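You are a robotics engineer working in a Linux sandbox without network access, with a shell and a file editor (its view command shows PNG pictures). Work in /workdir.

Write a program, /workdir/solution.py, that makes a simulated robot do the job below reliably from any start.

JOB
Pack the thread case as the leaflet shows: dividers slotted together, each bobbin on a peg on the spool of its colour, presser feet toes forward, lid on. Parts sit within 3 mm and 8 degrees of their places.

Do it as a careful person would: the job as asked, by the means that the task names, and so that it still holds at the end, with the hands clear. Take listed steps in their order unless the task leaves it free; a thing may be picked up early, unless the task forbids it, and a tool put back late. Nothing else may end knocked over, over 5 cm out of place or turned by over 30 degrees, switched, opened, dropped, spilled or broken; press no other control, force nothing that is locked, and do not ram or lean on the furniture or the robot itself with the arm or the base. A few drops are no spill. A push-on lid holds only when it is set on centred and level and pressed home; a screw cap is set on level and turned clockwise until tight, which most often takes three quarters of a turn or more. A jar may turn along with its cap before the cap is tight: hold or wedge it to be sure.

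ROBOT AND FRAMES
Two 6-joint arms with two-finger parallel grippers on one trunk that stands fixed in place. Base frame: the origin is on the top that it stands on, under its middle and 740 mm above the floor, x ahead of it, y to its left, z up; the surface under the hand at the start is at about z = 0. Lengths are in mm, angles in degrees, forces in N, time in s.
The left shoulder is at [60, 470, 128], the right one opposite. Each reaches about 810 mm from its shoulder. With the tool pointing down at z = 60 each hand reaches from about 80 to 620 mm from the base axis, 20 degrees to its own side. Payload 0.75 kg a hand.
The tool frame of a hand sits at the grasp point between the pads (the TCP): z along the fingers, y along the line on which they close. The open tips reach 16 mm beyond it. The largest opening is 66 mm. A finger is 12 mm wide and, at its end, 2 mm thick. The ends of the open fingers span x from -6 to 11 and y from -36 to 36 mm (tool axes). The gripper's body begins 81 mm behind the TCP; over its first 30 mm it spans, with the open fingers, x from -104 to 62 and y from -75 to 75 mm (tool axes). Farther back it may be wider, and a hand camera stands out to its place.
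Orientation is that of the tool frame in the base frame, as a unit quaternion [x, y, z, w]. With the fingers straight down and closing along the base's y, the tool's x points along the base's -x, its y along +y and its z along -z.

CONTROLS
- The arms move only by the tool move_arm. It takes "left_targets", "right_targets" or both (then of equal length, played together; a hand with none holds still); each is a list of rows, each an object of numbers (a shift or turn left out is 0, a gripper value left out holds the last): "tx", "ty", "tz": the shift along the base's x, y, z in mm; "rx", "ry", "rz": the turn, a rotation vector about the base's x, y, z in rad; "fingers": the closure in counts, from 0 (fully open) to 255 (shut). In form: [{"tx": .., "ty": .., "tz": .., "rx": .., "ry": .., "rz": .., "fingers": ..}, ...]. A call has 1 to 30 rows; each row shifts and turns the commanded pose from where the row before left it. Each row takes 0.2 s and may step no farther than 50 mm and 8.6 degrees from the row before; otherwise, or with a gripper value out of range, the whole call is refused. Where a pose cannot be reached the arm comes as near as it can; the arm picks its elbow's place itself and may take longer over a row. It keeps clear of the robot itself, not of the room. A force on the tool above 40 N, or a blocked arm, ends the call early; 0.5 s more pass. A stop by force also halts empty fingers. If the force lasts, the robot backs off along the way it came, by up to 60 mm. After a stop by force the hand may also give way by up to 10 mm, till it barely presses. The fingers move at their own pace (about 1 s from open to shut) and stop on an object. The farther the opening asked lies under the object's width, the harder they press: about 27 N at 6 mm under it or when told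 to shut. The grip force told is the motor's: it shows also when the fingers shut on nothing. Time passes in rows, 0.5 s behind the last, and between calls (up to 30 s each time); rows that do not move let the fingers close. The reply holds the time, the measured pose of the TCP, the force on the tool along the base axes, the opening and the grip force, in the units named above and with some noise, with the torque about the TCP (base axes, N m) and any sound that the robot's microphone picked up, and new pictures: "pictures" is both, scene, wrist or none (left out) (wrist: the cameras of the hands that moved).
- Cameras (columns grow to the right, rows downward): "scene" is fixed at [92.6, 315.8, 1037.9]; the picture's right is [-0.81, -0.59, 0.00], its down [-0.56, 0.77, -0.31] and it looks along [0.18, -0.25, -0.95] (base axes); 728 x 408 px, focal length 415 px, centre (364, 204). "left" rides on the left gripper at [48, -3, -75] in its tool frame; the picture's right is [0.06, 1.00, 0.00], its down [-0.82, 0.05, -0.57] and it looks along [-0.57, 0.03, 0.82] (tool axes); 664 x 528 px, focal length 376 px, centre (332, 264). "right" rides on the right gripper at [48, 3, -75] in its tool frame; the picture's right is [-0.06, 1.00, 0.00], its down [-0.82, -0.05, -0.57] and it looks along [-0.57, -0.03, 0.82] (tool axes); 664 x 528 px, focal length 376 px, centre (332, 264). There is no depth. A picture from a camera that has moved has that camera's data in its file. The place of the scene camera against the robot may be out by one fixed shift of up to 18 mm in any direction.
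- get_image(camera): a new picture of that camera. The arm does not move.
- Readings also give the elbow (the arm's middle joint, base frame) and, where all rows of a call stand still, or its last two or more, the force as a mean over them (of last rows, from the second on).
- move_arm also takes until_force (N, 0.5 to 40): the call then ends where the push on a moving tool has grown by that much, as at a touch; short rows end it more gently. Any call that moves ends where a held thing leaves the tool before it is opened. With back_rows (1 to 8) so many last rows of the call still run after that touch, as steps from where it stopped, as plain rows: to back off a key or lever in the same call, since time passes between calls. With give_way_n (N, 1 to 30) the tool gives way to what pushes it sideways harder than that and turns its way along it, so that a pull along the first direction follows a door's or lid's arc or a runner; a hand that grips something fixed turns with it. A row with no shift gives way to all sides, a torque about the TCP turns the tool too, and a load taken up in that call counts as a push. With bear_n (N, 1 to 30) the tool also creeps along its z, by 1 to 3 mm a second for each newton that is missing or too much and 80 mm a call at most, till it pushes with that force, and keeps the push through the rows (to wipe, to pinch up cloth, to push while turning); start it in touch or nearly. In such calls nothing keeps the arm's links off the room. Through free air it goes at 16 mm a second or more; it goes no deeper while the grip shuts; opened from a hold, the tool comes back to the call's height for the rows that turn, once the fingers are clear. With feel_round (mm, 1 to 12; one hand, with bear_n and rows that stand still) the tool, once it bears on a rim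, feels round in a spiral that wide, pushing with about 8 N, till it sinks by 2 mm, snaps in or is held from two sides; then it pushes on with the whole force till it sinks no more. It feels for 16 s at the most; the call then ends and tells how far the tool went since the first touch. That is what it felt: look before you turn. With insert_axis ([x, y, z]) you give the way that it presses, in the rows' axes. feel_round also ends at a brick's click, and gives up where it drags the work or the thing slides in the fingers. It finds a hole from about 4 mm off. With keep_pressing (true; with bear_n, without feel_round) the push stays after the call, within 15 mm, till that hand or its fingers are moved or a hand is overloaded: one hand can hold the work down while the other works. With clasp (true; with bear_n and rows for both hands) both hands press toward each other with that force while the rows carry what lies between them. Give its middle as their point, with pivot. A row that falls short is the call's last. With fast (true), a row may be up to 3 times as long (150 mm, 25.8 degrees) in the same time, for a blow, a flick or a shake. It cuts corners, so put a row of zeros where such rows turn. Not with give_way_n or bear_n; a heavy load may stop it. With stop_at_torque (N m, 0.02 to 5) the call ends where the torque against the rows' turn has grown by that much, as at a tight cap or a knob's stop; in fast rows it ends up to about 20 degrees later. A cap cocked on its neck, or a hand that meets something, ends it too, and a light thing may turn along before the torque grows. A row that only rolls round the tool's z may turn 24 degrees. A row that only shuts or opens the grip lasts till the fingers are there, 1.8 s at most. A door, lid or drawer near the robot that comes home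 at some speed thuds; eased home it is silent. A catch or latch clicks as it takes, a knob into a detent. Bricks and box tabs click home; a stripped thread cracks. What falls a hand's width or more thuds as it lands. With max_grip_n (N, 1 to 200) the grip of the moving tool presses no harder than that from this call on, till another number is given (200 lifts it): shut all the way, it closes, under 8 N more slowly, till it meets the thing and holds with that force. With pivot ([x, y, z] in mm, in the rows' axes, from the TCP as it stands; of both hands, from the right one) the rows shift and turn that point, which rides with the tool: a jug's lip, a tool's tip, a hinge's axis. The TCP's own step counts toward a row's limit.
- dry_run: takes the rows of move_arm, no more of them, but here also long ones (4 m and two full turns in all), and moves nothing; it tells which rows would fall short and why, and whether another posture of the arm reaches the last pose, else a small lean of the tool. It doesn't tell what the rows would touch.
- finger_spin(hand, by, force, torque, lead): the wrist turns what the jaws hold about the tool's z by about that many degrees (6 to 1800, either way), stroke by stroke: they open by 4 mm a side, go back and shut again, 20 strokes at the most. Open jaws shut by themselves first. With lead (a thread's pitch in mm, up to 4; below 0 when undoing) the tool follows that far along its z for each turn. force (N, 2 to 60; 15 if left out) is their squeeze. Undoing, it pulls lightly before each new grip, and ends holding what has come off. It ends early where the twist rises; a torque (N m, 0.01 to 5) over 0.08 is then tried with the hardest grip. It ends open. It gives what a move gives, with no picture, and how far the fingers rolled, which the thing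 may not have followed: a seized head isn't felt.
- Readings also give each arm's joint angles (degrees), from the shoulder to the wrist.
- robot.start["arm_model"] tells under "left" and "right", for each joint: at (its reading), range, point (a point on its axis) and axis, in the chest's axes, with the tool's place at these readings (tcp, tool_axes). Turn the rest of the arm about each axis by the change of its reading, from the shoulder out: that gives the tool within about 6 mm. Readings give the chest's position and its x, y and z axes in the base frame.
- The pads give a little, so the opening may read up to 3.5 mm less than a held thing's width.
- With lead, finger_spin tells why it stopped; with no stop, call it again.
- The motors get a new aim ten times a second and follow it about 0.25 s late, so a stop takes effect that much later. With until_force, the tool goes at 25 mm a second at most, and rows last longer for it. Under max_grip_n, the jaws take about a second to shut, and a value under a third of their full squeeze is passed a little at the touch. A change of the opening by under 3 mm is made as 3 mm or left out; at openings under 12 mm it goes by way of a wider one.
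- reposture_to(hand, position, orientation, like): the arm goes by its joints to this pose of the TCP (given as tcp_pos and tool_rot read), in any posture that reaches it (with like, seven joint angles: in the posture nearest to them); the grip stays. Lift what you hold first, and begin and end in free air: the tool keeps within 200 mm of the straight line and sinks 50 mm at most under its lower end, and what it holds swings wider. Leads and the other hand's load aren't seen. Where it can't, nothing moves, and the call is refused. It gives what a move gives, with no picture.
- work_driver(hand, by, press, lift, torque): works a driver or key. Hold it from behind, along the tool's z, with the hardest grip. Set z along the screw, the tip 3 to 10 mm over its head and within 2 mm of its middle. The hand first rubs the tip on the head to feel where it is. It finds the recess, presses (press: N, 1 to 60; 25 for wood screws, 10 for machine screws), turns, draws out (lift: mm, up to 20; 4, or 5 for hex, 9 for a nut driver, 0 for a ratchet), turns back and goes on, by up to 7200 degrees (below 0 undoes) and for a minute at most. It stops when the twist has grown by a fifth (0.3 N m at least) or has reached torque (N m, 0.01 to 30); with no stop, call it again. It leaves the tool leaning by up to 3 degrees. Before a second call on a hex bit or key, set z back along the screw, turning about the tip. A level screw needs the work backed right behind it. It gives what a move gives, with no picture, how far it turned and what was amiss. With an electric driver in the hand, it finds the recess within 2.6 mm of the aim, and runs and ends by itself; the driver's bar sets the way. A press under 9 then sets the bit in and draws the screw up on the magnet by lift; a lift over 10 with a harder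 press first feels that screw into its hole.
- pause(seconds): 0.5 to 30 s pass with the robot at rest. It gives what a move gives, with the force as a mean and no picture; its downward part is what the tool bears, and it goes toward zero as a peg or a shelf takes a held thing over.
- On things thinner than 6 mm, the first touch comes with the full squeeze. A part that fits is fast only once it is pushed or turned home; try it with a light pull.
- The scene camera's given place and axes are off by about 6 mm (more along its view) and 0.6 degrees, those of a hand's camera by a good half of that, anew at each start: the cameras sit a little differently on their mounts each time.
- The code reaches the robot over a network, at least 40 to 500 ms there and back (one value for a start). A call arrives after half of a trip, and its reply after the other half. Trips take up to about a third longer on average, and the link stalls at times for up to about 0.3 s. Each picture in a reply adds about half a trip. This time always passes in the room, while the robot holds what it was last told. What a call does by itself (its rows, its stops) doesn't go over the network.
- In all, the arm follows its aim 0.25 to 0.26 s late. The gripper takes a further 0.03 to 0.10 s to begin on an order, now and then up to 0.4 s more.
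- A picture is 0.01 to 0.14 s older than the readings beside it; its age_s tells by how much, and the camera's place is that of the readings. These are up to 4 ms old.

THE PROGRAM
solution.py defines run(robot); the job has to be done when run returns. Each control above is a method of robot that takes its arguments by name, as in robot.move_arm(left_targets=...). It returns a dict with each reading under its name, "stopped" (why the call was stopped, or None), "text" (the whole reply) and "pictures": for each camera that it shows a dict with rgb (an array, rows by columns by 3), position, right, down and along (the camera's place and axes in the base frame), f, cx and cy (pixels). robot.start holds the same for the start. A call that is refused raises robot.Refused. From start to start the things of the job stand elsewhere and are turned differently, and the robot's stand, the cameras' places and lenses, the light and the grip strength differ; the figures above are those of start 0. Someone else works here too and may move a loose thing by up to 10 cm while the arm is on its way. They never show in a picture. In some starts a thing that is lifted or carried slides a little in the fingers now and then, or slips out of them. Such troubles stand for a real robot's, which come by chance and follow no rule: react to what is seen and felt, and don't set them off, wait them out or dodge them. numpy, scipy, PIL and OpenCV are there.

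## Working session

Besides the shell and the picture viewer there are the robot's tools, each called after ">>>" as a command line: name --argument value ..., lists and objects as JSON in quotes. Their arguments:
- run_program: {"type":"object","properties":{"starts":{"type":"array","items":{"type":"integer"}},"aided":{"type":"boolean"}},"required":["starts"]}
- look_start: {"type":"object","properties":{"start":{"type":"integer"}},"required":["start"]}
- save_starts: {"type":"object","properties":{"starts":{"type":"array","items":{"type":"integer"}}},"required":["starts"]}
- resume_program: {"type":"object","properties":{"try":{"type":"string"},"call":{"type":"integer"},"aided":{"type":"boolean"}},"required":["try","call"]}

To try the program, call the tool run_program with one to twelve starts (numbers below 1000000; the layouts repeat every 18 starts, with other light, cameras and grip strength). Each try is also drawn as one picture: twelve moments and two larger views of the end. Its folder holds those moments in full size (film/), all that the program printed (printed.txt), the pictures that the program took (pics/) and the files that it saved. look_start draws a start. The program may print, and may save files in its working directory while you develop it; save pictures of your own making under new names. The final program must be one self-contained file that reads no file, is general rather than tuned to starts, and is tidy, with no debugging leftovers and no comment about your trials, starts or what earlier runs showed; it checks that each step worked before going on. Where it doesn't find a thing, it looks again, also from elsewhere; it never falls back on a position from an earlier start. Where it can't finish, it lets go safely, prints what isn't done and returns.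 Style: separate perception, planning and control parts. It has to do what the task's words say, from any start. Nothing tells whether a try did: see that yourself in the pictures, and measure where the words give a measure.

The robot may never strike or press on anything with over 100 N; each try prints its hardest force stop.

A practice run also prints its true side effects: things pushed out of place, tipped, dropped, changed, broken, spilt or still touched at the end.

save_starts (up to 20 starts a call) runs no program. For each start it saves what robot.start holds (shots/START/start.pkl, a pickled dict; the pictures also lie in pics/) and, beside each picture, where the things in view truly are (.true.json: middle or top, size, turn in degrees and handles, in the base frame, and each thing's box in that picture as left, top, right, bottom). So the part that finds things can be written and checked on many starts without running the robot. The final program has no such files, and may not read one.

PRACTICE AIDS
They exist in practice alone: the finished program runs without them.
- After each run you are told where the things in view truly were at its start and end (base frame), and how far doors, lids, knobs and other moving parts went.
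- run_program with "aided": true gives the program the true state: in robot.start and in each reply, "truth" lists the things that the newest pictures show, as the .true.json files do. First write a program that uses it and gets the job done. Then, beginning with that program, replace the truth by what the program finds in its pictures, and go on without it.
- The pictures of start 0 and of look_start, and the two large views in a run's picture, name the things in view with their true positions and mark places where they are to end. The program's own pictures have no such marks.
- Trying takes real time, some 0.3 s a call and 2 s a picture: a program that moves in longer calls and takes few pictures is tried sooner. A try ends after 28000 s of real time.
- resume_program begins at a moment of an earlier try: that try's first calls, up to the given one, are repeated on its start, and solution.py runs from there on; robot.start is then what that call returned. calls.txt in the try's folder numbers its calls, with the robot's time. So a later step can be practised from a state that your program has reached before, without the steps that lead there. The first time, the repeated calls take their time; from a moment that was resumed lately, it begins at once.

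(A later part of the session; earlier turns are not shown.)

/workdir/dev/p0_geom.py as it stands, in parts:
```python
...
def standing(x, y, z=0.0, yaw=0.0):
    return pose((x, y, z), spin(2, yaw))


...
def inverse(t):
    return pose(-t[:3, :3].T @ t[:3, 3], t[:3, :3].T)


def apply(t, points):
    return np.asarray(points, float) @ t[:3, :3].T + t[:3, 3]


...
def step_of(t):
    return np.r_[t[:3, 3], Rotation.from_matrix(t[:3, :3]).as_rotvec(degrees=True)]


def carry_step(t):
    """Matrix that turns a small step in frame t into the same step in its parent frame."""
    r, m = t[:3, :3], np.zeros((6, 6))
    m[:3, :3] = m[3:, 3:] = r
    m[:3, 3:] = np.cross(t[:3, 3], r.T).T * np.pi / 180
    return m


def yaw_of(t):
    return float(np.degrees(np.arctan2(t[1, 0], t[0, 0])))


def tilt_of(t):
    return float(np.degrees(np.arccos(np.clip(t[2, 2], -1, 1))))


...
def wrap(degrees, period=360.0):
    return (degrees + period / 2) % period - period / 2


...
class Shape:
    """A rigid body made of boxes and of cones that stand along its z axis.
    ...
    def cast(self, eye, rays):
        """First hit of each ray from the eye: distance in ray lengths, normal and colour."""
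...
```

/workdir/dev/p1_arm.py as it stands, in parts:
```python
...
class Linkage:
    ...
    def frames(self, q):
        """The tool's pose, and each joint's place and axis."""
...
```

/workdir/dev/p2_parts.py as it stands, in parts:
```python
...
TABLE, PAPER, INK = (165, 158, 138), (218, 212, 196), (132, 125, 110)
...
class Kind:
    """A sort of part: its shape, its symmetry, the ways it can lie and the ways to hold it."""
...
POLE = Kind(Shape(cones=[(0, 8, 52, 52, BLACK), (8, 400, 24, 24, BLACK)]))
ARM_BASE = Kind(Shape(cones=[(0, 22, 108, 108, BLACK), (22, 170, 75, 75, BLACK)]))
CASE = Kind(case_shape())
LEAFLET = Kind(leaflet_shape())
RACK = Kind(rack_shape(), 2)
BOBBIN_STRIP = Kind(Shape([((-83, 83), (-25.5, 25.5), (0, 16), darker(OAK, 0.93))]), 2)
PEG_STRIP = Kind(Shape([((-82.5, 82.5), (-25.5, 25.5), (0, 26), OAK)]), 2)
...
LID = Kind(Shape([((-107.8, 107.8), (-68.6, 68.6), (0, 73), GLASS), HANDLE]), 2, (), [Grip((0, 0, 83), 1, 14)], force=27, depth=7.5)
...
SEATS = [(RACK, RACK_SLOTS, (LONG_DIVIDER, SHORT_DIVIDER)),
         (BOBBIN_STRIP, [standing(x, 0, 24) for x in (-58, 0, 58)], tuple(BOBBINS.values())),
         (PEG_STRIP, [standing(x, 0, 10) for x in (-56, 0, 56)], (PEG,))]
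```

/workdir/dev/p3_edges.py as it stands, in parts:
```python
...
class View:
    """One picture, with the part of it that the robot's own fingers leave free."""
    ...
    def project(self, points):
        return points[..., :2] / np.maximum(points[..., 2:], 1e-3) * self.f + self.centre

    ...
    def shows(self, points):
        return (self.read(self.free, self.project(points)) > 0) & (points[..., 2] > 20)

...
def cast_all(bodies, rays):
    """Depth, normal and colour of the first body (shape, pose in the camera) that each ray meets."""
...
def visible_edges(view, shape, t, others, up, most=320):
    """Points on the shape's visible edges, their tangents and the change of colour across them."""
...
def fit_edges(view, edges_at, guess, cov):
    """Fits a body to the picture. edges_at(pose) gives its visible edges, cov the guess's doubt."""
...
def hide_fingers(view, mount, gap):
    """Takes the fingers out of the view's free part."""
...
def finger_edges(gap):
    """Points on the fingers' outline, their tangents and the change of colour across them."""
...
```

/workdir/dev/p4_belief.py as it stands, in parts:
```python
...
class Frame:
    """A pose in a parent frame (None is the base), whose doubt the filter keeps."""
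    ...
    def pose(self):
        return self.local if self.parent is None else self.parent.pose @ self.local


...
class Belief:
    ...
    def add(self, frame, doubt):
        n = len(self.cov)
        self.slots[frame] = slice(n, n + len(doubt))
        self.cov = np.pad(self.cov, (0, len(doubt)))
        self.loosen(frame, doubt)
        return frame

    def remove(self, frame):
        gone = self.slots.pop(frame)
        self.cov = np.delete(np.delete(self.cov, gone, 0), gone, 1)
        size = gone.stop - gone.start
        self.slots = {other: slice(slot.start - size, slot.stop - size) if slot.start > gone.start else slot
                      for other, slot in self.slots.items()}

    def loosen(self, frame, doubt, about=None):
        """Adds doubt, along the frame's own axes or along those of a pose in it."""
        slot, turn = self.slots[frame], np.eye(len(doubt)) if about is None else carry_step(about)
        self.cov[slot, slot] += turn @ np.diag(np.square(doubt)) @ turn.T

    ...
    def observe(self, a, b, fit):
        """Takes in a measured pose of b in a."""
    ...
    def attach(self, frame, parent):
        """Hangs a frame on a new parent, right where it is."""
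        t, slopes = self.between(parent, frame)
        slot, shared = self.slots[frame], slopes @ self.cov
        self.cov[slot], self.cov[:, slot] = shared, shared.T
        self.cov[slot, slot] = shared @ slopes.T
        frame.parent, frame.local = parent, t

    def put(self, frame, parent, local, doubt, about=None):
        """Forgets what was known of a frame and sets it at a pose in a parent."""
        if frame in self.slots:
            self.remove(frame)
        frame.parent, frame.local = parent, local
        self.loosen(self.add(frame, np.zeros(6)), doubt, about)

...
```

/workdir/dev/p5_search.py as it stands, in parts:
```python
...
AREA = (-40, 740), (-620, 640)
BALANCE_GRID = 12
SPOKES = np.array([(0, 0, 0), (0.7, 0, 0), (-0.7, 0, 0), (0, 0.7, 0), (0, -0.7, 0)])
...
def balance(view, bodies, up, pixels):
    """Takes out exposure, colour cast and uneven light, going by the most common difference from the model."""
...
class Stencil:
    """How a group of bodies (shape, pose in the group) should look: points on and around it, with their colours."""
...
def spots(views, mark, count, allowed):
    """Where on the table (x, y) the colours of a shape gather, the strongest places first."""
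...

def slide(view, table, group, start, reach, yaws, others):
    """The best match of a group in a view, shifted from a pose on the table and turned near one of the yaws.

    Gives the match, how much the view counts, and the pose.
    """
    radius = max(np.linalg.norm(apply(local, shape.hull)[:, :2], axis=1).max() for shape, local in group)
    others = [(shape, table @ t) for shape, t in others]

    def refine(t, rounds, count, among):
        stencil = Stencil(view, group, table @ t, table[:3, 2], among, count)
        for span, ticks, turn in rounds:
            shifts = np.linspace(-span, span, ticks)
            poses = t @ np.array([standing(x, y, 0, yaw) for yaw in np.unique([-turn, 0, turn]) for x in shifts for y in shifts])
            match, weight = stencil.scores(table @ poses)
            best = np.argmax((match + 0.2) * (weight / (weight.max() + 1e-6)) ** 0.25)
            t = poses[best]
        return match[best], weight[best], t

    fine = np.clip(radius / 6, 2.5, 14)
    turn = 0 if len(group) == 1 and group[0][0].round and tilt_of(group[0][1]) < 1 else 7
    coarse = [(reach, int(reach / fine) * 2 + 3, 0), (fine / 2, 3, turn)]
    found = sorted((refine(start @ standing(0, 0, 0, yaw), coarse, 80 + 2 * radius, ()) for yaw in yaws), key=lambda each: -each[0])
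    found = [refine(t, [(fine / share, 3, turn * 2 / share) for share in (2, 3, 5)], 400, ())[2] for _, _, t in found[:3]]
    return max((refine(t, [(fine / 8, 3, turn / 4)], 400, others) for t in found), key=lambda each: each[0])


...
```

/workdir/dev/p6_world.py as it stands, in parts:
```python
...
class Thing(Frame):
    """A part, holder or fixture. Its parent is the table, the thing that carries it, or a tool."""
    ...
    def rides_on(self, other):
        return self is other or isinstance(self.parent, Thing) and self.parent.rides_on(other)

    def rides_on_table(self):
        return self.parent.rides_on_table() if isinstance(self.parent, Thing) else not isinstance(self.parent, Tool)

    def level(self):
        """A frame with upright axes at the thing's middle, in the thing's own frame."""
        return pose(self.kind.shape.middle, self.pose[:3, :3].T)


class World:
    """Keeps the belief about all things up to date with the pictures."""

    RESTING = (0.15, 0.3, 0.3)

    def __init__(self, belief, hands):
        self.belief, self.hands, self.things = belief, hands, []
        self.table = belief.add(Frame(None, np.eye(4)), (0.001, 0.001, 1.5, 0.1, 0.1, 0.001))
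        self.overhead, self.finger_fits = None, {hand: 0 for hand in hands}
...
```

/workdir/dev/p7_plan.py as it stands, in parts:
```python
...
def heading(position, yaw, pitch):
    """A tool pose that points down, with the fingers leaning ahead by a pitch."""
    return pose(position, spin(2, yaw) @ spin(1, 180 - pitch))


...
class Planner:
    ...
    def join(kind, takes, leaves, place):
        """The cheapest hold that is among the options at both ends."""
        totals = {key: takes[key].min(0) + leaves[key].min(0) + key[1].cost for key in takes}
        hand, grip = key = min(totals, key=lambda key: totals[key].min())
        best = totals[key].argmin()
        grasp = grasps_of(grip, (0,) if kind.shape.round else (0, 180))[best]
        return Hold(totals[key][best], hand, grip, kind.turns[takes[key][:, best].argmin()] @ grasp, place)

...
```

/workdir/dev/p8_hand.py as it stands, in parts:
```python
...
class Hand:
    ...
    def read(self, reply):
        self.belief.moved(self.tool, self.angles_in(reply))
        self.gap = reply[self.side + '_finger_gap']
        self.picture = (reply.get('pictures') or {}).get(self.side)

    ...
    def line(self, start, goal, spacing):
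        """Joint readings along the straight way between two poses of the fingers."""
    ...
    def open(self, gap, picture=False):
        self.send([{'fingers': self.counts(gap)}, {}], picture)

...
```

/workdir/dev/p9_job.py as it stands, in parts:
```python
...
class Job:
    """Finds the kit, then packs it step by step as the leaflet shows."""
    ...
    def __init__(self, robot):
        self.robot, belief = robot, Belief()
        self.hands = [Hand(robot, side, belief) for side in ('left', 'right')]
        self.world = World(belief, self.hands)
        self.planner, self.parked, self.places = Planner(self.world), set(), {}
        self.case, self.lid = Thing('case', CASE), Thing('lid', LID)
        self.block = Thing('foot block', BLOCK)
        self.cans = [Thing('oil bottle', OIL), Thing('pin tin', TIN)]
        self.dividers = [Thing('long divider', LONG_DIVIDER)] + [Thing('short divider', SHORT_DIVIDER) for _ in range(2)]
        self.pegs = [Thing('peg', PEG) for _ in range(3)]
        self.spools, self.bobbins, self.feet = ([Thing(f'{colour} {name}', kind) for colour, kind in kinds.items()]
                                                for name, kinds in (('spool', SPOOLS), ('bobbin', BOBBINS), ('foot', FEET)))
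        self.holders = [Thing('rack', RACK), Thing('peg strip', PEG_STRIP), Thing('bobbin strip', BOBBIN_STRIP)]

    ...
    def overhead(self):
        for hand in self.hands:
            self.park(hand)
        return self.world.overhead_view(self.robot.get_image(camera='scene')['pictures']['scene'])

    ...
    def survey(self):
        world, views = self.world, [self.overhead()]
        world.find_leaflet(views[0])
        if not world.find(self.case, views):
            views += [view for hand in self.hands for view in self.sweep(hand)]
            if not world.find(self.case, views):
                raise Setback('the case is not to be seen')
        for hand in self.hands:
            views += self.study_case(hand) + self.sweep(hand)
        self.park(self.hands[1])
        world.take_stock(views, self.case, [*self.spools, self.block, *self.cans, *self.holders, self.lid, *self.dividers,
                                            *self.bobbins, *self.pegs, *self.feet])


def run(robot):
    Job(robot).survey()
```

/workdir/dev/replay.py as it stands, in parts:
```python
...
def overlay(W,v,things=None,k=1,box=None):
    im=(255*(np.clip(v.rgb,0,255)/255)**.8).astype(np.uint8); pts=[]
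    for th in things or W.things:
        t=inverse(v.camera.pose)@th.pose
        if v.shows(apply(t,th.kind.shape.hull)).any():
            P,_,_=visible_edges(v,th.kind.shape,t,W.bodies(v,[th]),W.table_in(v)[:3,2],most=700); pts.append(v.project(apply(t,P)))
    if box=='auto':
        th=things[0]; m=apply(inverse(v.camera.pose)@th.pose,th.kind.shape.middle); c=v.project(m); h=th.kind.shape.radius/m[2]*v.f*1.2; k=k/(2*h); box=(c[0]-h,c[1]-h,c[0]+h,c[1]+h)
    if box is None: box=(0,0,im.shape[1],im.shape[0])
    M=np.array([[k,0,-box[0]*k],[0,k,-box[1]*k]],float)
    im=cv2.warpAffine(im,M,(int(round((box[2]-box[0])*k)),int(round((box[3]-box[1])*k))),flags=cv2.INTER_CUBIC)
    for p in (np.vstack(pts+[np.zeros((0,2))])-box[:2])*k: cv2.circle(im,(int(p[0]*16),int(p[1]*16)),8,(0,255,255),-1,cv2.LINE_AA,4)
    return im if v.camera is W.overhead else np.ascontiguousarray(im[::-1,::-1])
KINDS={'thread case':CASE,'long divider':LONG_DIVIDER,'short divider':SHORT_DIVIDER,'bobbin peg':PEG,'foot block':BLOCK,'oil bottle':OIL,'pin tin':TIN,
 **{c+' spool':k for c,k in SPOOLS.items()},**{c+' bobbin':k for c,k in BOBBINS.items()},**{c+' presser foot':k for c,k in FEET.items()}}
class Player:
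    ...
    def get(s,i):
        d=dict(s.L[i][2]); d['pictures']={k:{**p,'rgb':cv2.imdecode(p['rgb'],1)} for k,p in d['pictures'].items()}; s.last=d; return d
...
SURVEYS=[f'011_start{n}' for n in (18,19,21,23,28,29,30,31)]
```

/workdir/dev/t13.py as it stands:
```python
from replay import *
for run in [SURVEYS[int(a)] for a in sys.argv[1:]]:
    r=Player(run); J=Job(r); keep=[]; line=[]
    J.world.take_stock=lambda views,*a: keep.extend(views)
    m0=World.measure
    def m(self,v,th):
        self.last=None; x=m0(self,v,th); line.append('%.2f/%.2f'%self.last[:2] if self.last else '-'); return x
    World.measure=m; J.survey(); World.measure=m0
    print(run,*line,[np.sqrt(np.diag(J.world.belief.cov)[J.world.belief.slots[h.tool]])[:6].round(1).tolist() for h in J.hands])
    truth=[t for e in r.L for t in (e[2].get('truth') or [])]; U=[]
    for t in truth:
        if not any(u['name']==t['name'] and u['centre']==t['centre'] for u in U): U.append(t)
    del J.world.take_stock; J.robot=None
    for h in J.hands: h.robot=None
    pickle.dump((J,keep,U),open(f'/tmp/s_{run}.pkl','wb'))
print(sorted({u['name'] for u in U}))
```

```bash
cd /workdir/dev; python - <<'E'
s=open('p6_world.py').read()
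a=s.index('class World:')
s=s[:a]+'''class Sighting:
    """Where a thing may be: how well it matches there, what it rests on, and its pose on the table."""

    def __init__(self, score, parent, t):
        self.score, self.parent, self.pose = score, parent, t


class World:
    """Keeps the belief about all things up to date with the pictures."""

    RESTING = (0.15, 0.3, 0.3)
    SURE, LIKELY = 0.75, 0.42

    def __init__(self, belief, hands):
        self.belief, self.hands, self.things = belief, hands, []
        self.table = belief.add(Frame(None, np.eye(4)), (0.001, 0.001, 1.5, 0.1, 0.1, 0.001))
        self.overhead, self.finger_fits, self.false_leads = None, {hand: 0 for hand in hands}, []
        self.set(Thing('pole', POLE), self.table, standing(-8, 0), 0.1, 0.1)
        for hand in hands:
            self.set(Thing('arm base', ARM_BASE), self.table, standing(*hand.linkage.shoulder[:2]), 0.1, 0.1)

    # -- the things -----------------------------------------------------------

    def set(self, thing, parent, local, mm, degrees, resting=RESTING):
        """Takes a thing to rest at a pose, with a doubt about its place and heading."""
        thing.parent, thing.local, thing.lost = parent, local, False
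        self.belief.put(thing, parent, local, (mm, mm, *resting, degrees), thing.level())
        if thing not in self.things:
            self.things.append(thing)

    def known(self):
        lost = [thing for thing in self.things if thing.lost]
        return [thing for thing in self.things if not any(thing.rides_on(other) for other in lost)]

    def load_of(self, thing):
        """What a thing carries, as bodies in its frame."""
        riders = [other for other in self.things if other is not thing and other.rides_on(thing) and not other.lost]
        return [(other.kind.shape, inverse(thing.pose) @ other.pose) for other in riders if other.kind is not LID]

    def bodies(self, frame, but=None):
        """Shape and pose in a frame of each thing that can hide another; glass does not."""
        base = inverse(frame.pose)
        return [(thing.kind.shape, base @ thing.pose) for thing in self.known() if thing is not but and thing.kind is not LID]

    # -- views ----------------------------------------------------------------

    def table_in(self, view):
        return inverse(view.camera.pose) @ self.table.pose

    def balanced(self, view):
        table = self.table_in(view)
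        pixels = np.argwhere(view.free[::BALANCE_GRID, ::BALANCE_GRID])[:, ::-1] * float(BALANCE_GRID)
        eye, rays = inverse(table)[:3, 3], view.rays(pixels) @ table[:3, :3]
        x, y, _ = (eye + rays * eye[2] / np.maximum(-rays[:, 2:], 1e-3)).T
        pixels = pixels[(x > AREA[0][0]) & (x < AREA[0][1]) & (np.abs(y) < 560)]
        if len(pixels) > 20:
            balance(view, self.bodies(view.camera), table[:3, 2], pixels)
        return view

    def hand_view(self, hand):
        """The hand's newest picture. The first ones also tell how the camera sits, by the fingers in them."""
        view = View(hand.picture, hand.camera)
        if self.finger_fits[hand] < 4 and hand.gap > 60:
            self.finger_fits[hand] += 1
            fit = fit_edges(view, lambda t: finger_edges(hand.gap), *self.belief.guess(hand.camera, hand.tool))
            self.belief.observe(hand.camera, hand.tool, fit)
        hide_fingers(view, hand.camera.local, hand.gap)
        return self.balanced(view)

    def overhead_view(self, picture):
        if self.overhead is None:
            axes = Rotation.from_matrix(np.array([picture['right'], picture['down'], picture['along']]).T).as_matrix()
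            self.overhead = self.belief.add(Frame(None, pose(picture['position'], axes)), (9, 9, 12, 0.5, 0.5, 0.5))
        view = View(picture, self.overhead)
        for hand in self.hands:
            tool, joints, _ = hand.linkage.frames(hand.tool.q)
            chain = apply(inverse(self.overhead.pose), [*joints[1:4], apply(tool, (-10, 0, -100)), tool[:3, 3]])
            for a, b, width in zip(chain, chain[1:], (130, 110, 130, 120)):
                ends = np.round(view.project(np.array([a, b]))).astype(int)
                cv2.line(view.free, *map(tuple, ends.tolist()), 0, int(width * view.f / a[2]))
        return self.balanced(view)

    def kept(self, view):
        """Gives a view a frame of its own, so that it stays true when the hand moves on."""
        view.camera = self.belief.add(Frame(view.camera, np.eye(4)), np.zeros(6))
        self.belief.attach(view.camera, None)
        return view

    def discard(self, views):
        for view in views:
            if view.camera is not self.overhead:
                self.belief.remove(view.camera)

    # -- measuring ------------------------------------------------------------

    def measure(self, view, thing, slack=None):
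        """Refines a thing's pose with a view. True if it is there, False if it is not, None if the view cannot tell.

        With a slack (a doubt, and the pose in the thing that it is about) it may have been shifted by about that much.
        """
        shape, table, others = thing.kind.shape, self.table_in(view), self.bodies(view.camera, thing)
        guess, cov = self.belief.guess(view.camera, thing)
        doubt = np.sqrt(np.trace(cov[:3, :3]) / 2)
        if view.shows(apply(guess, thing.kind.skin)).mean() < np.clip((doubt - 2) / 8, 0.02, 0.6):
            return None
        if doubt > 6 and thing.rides_on_table():
            now = inverse(self.table.pose) @ thing.pose
            footing = standing(*now[:2, 3])
            group = [(body, inverse(footing) @ now @ t) for body, t in [(shape, np.eye(4))] + self.load_of(thing)]
            guess = table @ slide(view, table, group, footing, 2.5 * doubt, [0], ()).pose @ group[0][1]

        def edges(t):
            return visible_edges(view, shape, t, others, table[:3, 2])

        fit, shifted = fit_edges(view, edges, guess, 2 * cov), False
        if slack:
            spread = carry_step(slack[1]) * slack[0]
            wide = fit_edges(view, edges, guess, 2 * cov + spread @ spread.T)
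            shifted = wide is not None and (fit is None or wide.match > 1.12 * fit.match + 0.02)
            fit = wide if shifted else fit
        t = guess if fit is None else fit.pose
        match, weight = Stencil(view, [(shape, np.eye(4))], t, table[:3, 2], others, 900).scores(t[None])[:, 0]
        there = fit is not None and fit.match > 0.13 and match + fit.match > np.clip(doubt / 12, 0.3, 0.55)
        self.last = (fit.match if fit else 0), match, weight, shifted
        if there:
            if shifted:
                self.belief.loosen(thing, *slack)
            self.belief.observe(view.camera, thing, fit)
        return True if there else False if weight > 2 else None

    def face_case(self, case, views):
        """Turns the case's frame so that its label is in front. Gives how clearly the views tell."""
        evidence = []
        for turn in (np.eye(4), standing(0, 0, 0, 180)):
            evidence.append(0)
            for view in views:
                t = inverse(view.camera.pose) @ case.pose @ turn
                others = self.bodies(view.camera, case) + [(CASE.shape, t @ standing(0, 0, 0, 180))]
                if apply(inverse(t), (0, 0, 0))[1] < -90 and view.shows(apply(t, LABEL.hull)).any():
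                    match, weight = Stencil(view, [(LABEL, np.eye(4))], t, t[:3, 2], others).scores(t[None])[:, 0]
                    evidence[-1] += match * weight
        if evidence[1] > evidence[0]:
            self.belief.turn(case, standing(0, 0, 0, 180))
        self.last = evidence
        return abs(evidence[0] - evidence[1])

    # -- searching ------------------------------------------------------------

    def support(self, xy):
        """What lies under a point of the table, and the height of its top there."""
        best = self.table, 0.0
        for thing in self.known():
            if thing.kind in (CASE, RACK, BOBBIN_STRIP, PEG_STRIP):
                t = inverse(thing.pose) @ self.table.pose
                height = 200 - thing.kind.shape.cast(apply(t, (*xy, 200)), -t[None, :3, 2])[0][0]
                best = (thing, height) if height > best[1] else best
        return best

    def vacant(self, points, kind):
        """Which points over the table are not taken by a known thing; a small part may be in the case or under the glass."""
        free = np.ones(points.shape[:-1], bool)
        for thing in self.known():
            shape = thing.kind.shape
            if thing.rides_on_table() and (thing.kind not in (CASE, LID) or kind.shape.radius > 50):
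                local = apply(inverse(thing.pose) @ self.table.pose, np.insert(points[..., :2], 2, 10, -1))
                low, high = shape.hull.min(0) - (2, 2, 90), shape.hull.max(0) + (2, 2, 90)
                inside = ((local > low) & (local < high)).all(-1)
                if tilt_of(thing.pose) > 30:
                    inside &= np.linalg.norm(local - shape.middle, axis=-1) < shape.radius
                elif shape.round:
                    inside &= np.linalg.norm(local[..., :2], axis=-1) < high[0]
                free &= ~inside
        for other, spot in self.false_leads:
            free &= (other is not kind) | (np.linalg.norm(points[..., :2] - spot, axis=-1) > 15)
        return free

    def seats_for(self, kind):
        """The empty seats of the holders that take this kind."""
        seats = [(holder, seat) for holder in self.known() for holder_kind, poses, kinds in SEATS
                 if holder.kind is holder_kind and kind in kinds for seat in poses]
        return [(holder, seat) for holder, seat in seats
                if not any(thing.parent is holder and np.linalg.norm((thing.local - seat)[:3, 3]) < 9 for thing in self.known())]

    def sightings(self, kind, views, rests, load=()):
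        """Where a thing of this kind may be, in its holders' seats or on the table in one of some rests."""
        views, others, found = [(view, self.table_in(view)) for view in views], self.bodies(self.table), []
        group = [(kind.shape, np.eye(4)), *load]
        for holder, seat in self.seats_for(kind):
            found.append((holder, sight(views, group, inverse(self.table.pose) @ holder.pose @ seat, 0, [0], others), np.eye(4)))
        for xy in spots(views, kind.mark, 12, lambda points: self.vacant(points, kind)) if rests else ():
            parent, height = self.support(xy)
            for rest in rests:
                period = 360 if load or tilt_of(rest) > 1 else 1 if kind.shape.round else 360 / len(kind.turns)
                match = sight(views, [(shape, rest @ t) for shape, t in group], standing(*xy, height),
                              0.4 * kind.mark.radius + 2, np.arange(0, period, 20), others)
                if self.vacant(apply(match.pose @ rest, kind.shape.middle), kind):
                    found.append((parent, match, rest))
        found = sorted(found, key=lambda each: -each[1].score)[:8]
        return [Sighting(match.score + outline_match(match, kind.shape, rest, others), parent, match.pose @ rest)
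                for parent, match, rest in found if match.score > 0.05]

    def adopt(self, thing, sighting, views):
        """Takes a sighting for true and refines it with the views, the nearest first."""
        views = sorted(views, key=lambda view: np.linalg.norm(view.camera.pose[:3, 3] - sighting.pose[:3, 3]))
        unsure = np.sqrt(np.trace(self.belief.guess(None, views[0].camera)[1][:3, :3])) > 12
        local = inverse(sighting.parent.pose) @ self.table.pose @ sighting.pose
        self.set(thing, sighting.parent, local, 20 if unsure else 2.5 + thing.kind.shape.radius / 40, 4)
        for view in views[:8]:
            self.measure(view, thing)

    def find(self, things, views):
        """Looks for some things of one kind; those that it does not find stay lost."""
        kind, left = things[0].kind, list(things)
        load = self.load_of(things[0]) if things[0] in self.things else kind.load
        found = self.sightings(kind, views, kind.rests[:1], load)
        if sum(sighting.score > self.SURE for sighting in found) < len(left) and len(kind.rests) > 1:
            tumbled = self.sightings(kind, views, kind.rests[1:], load)
            found += [Sighting(sighting.score - 0.08, sighting.parent, sighting.pose) for sighting in tumbled]
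        self.found = sorted(found, key=lambda sighting: -sighting.score)
        taken = []
        for sighting in self.found:
            middle = apply(sighting.pose, kind.shape.middle)
            if left and sighting.score > self.LIKELY and all(np.linalg.norm(middle - other) > 20 for other in taken):
                self.adopt(left.pop(0), sighting, views)
                taken.append(middle)
        return not left

    def find_leaflet(self, leaflet, views):
        """The board stands beyond the things and faces the robot."""
        tables = [(view, self.table_in(view)) for view in views]
        match = sight(tables, [(LEAFLET.shape, np.eye(4))], standing(560, 0, 0, -90), 200, [0], ())
        self.adopt(leaflet, Sighting(match.score, self.table, match.pose), views)
'''
open('p6_world.py','w').write(s)

s=open('p5_search.py').read()
a=s.index('def slide(')
s=s[:a]+'''class Match:
    """How well a group of bodies fits the colours at a pose on the table, how much that counts, and in which views."""

    def __init__(self, score, weight, t, views):
        self.score, self.weight, self.pose, self.views = score, weight, t, views


def slide(view, table, group, start, reach, yaws, others):
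    """The best match of a group in a view, shifted from a pose on the table and turned near one of the yaws."""
    radius = max(np.linalg.norm(apply(local, shape.hull)[:, :2], axis=1).max() for shape, local in group)
    others = [(shape, table @ t) for shape, t in others]

    def refine(t, rounds, count, among):
        stencil = Stencil(view, group, table @ t, table[:3, 2], among, count)
        for span, ticks, turn in rounds:
            poses = t @ planar_steps(span, ticks, turn)
            match, weight = stencil.scores(table @ poses)
            best = np.argmax((match + 0.2) * (weight / (weight.max() + 1e-6)) ** 0.25)
            t = poses[best]
        return Match(match[best], weight[best], t, [(view, table)])

    if not reach:
        return refine(start, [(1.5, 5, 0)], 900, others)
    fine = np.clip(radius / 6, 2.5, 14)
    turn = 0 if len(group) == 1 and group[0][0].round and tilt_of(group[0][1]) < 1 else 7
    coarse = [(reach, int(reach / fine) * 2 + 3, 0), (fine / 2, 3, turn)]
    found = sorted((refine(start @ standing(0, 0, 0, yaw), coarse, 80 + 2 * radius, ()) for yaw in yaws), key=lambda m: -m.score)
    found = [refine(match.pose, [(fine / share, 3, turn * 2 / share) for share in (2, 3, 5)], 400, ()) for match in found[:3]]
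    return max((refine(match.pose, [(fine / 8, 3, turn / 4)], 400, others) for match in found), key=lambda m: m.score)


@functools.lru_cache(200)
def planar_steps(span, ticks, turn):
    shifts = np.linspace(-span, span, ticks)
    return np.array([standing(x, y, 0, yaw) for yaw in np.unique([-turn, 0, turn]) for x in shifts for y in shifts])


def sight(views, group, start, reach, yaws, others):
    """Slides a group in the views that show the place best. Gives their common match, with the pose in the best one."""
    shape, local = group[0]
    middle = apply(start @ local, shape.middle)

    def worth(view, table):
        seen = apply(table, middle + (shape.radius + 5) * SPOKES)
        blocked = cast_all([(other, table @ t) for other, t in others], seen / seen[:, 2:])[0] < seen[:, 2] - 25
        return (view.shows(seen) & ~blocked).mean() ** 3 * view.f / np.linalg.norm(seen[0])

    worths = [worth(*view) for view in views]
    views = [views[i] for i in np.argsort(worths)[::-1][:4] if worths[i] > 0.02]
    if not views:
        return Match(-1, 0, start, [])
    found = [slide(*views[0], group, start, reach, yaws, others)]
    if found[0].score > 0 or found[0].weight < 3:
        found += [slide(*view, group, found[0].pose, min(reach, 3), [0], others) for view in views[1:]]
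    weight = sum(match.weight for match in found)
    return Match(sum(match.score * match.weight for match in found) / (weight + 3), weight, found[0].pose, views)


def outline_match(match, shape, rest, others):
    """How well a shape's edges fit the best views of a colour match."""
    scores = []
    for view, table in match.views[:2]:
        among = [(other, table @ t) for other, t in others]
        spread = carry_step(inverse(rest)) * (2.5, 2.5, 0.5, 0.5, 0.5, 4)
        fit = fit_edges(view, lambda t: visible_edges(view, shape, t, among, table[:3, 2]), table @ match.pose @ rest, spread @ spread.T)
        scores.append(fit.match * fit.count / (fit.count + 8) if fit else 0)
    return np.mean(scores)
'''
open('p5_search.py','w').write(s)
s=open('p4_belief.py').read()
s=s.replace('''    def put(self, frame''','''    def turn(self, frame, by):
        """Describes the same body by another frame, which lies at a pose in the old one."""
        slot, carry = self.slots[frame], carry_step(inverse(by))
        self.cov[slot] = carry @ self.cov[slot]
        self.cov[:, slot] = self.cov[:, slot] @ carry.T
        frame.local = frame.local @ by

    def put(self, frame''')
open('p4_belief.py','w').write(s)
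s=open('p2_parts.py').read()
s=s.replace("CASE = Kind(","LABEL = Shape([((-36, 36), (-69.3, -68.8), (4, 20), PAPER)])\nCASE = Kind(")
open('p2_parts.py','w').write(s)
s=open('p9_job.py').read()
s=s.replace("world.find_leaflet(views[0])","world.find_leaflet(self.leaflet, views)").replace("world.find(self.case, views)","world.find([self.case], views)")
s=s.replace("self.case, self.lid = Thing('case', CASE), Thing('lid', LID)","self.case, self.lid, self.leaflet = Thing('case', CASE), Thing('lid', LID), Thing('leaflet', LEAFLET)")
a=s.index('        world.take_stock'); b=s.index('def run(')
s=s[:a]+'''        self.take_stock(views)

    def take_stock(self, views):
        world = self.world
        world.face_case(self.case, views)
        singles = [*self.spools, self.block, *self.cans, *self.holders, self.lid, self.dividers[0], *self.bobbins]
        for things in [[thing] for thing in singles] + [self.dividers[1:], self.pegs] + [[foot] for foot in self.feet]:
            world.find(things, views)
        world.find_leaflet(self.leaflet, views)


'''+s[b:]
open('p9_job.py','w').write(s)
s=open('replay.py').read()
s=s.replace("W.bodies(v,[th])","W.bodies(v.camera,th)").replace("for th in things or W.things:","for th in things or W.known():")
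open('replay.py','w').write(s)
s=open('t13.py').read()
s=s.replace("J.world.take_stock=lambda views,*a:","J.take_stock=lambda views,*a:").replace("del J.world.take_stock","del J.take_stock").replace("def m(self,v,th):","def m(self,v,th,*a):")
open('t13.py','w').write(s)
E
cat > t14.py <<'E'
from replay import *
def relink(J):
    KS={id(k):k for k in ()}
    fresh=Job(Player(run))
    def allt(J): return [J.case,J.lid,J.leaflet,J.block,*J.cans,*J.dividers,*J.pegs,*J.spools,*J.bobbins,*J.feet,*J.holders,*J.world.things[:3]]
    for a,b in zip(allt(J),allt(fresh)): a.kind=b.kind
NM={'case':'thread case','peg':'bobbin peg'}
for run in [SURVEYS[int(a)] for a in sys.argv[1:]]:
    J,views,U=pickle.load(open(f'/tmp/s_{run}.pkl','rb')); relink(J); W=J.world; line=[]; t0=time.time()
    f0=World.find; off=J.case.pose[:2,3]-U[0]['centre'][:2]
    def f(self,things,views):
        if not line: line.append('label %s yaw err %.0f'%(np.round(W.last),wrap(yaw_of(J.case.pose)-U[0]['yaw'])))
        r=f0(self,things,views); s=[]
        for th in things:
            if th.lost: s.append('LOST'); continue
            c=apply(th.pose,th.kind.shape.middle); nm=NM.get(th.name,th.name.replace(' foot',' presser foot'))
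            e=[(np.linalg.norm(c[:2]-off-u['centre'][:2]),wrap(yaw_of(th.pose)-u['yaw'],360/len(th.kind.turns)),u['tilt']) for u in U if u['name']==nm]
            if e:
                e=min(e)
                if e[0]>4.5: s.append('E%.0f'%e[0])
                if abs(e[1])>6 and not th.kind.shape.round: s.append('Y%.0f'%e[1])
                if e[2] or tilt_of(th.pose)>10: s.append('T%d/%d'%(tilt_of(th.pose),e[2]))
        mids=[]; sc=[]
        for g in self.found:
            m=apply(g.pose,things[0].kind.shape.middle)
            if all(np.linalg.norm(m-o)>20 for o in mids): mids.append(m); sc.append('%d'%(100*g.score))
        line.append(''.join(w[:2] for w in things[0].name.split())+' '+'/'.join(sc[:len(things)+1])+''.join(' '+x for x in s)); return r
    World.find=f; J.take_stock(views); World.find=f0
    print(run[4:],', '.join(line),step_of(inverse(J.leaflet.pose)@J.holders[1].pose)[:2].round(),'t=%d'%(time.time()-t0),flush=True)
    pickle.dump((J,views,U),open(f'/tmp/d_{run}.pkl','wb'))
E
./par.sh t13.py "0 1 2 3" "4 5 6 7" | cut -c1-100; ./par.sh t14.py "0 1 2 3" "4 5 6 7"
```

```text
Still running in the background as job /tmp/bash_jobs.1000/a32c45d99bb7 (pid 3486).
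```

```bash
J=/tmp/bash_jobs.1000/a32c45d99bb7; ls $J; cat $J/rc 2>/dev/null; tail -c 3000 $J/stdout; tail -c 1500 $J/stderr; ps aux | grep python | head; echo; tail -c 1500 /tmp/o1; echo; tail -c 1500 /tmp/o2; cd /workdir/dev; wc -l *.py
```

```text
pid
stderr
stdout
waiter
agent     3627  0.0  0.0   4320  2648 ?        S    23:01   0:00 grep python


Traceback (most recent call last):
  File "/workdir/dev/t13.py", line 8, in <module>
    World.measure=m; J.survey(); World.measure=m0
                     ~~~~~~~~^^
  File "/workdir/dev/p9_job.py", line 73, in survey
    views += self.study_case(hand) + self.sweep(hand)
                                     ~~~~~~~~~~^^^^^^
  File "/workdir/dev/p9_job.py", line 53, in sweep
    return [self.world.kept(self.look(hand, goal, WIDEST)) for goal in poses]
                            ~~~~~~~~~^^^^^^^^^^^^^^^^^^^^
  File "/workdir/dev/p9_job.py", line 38, in look
    return self.world.hand_view(hand)
           ~~~~~~~~~~~~~~~~~~~~^^^^^^
  File "/workdir/dev/p6_world.py", line 85, in hand_view
    view = View(hand.picture, hand.camera)
  File "/workdir/dev/p3_edges.py", line 17, in __init__
    self.rgb = cv2.GaussianBlur(picture['rgb'].astype(np.float32), (0, 0), 0.6)
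                                ~~~~~~~^^^^^^^
TypeError: 'NoneType' object is not subscriptable
     6 build.py
     4 core.py
    57 dimfit.py
    61 fing.py
    51 kfit.py
    34 kin.py
    19 mont.py
   174 p0_geom.py
    74 p1_arm.py
   159 p2_parts.py
   204 p3_edges.py
   151 p4_belief.py
   170 p5_search.py
   255 p6_world.py
   218 p7_plan.py
   125 p8_hand.py
    87 p9_job.py
    15 plot.py
    46 replay.py
    75 sfm.py
    50 shapes0.py
    13 t1.py
    26 t10.py
    10 t11.py
    30 t12.py
    16 t13.py
    30 t14.py
    16 t2.py
    26 t3.py
    20 t4.py
    41 t5.py
    19 t6.py
    28 t7.py
    40 t8.py
    22 t9.py
    16 x_fine.py
    19 x_rec.py
    23 x_survey.py
    28 xlib.py
  2458 total
```

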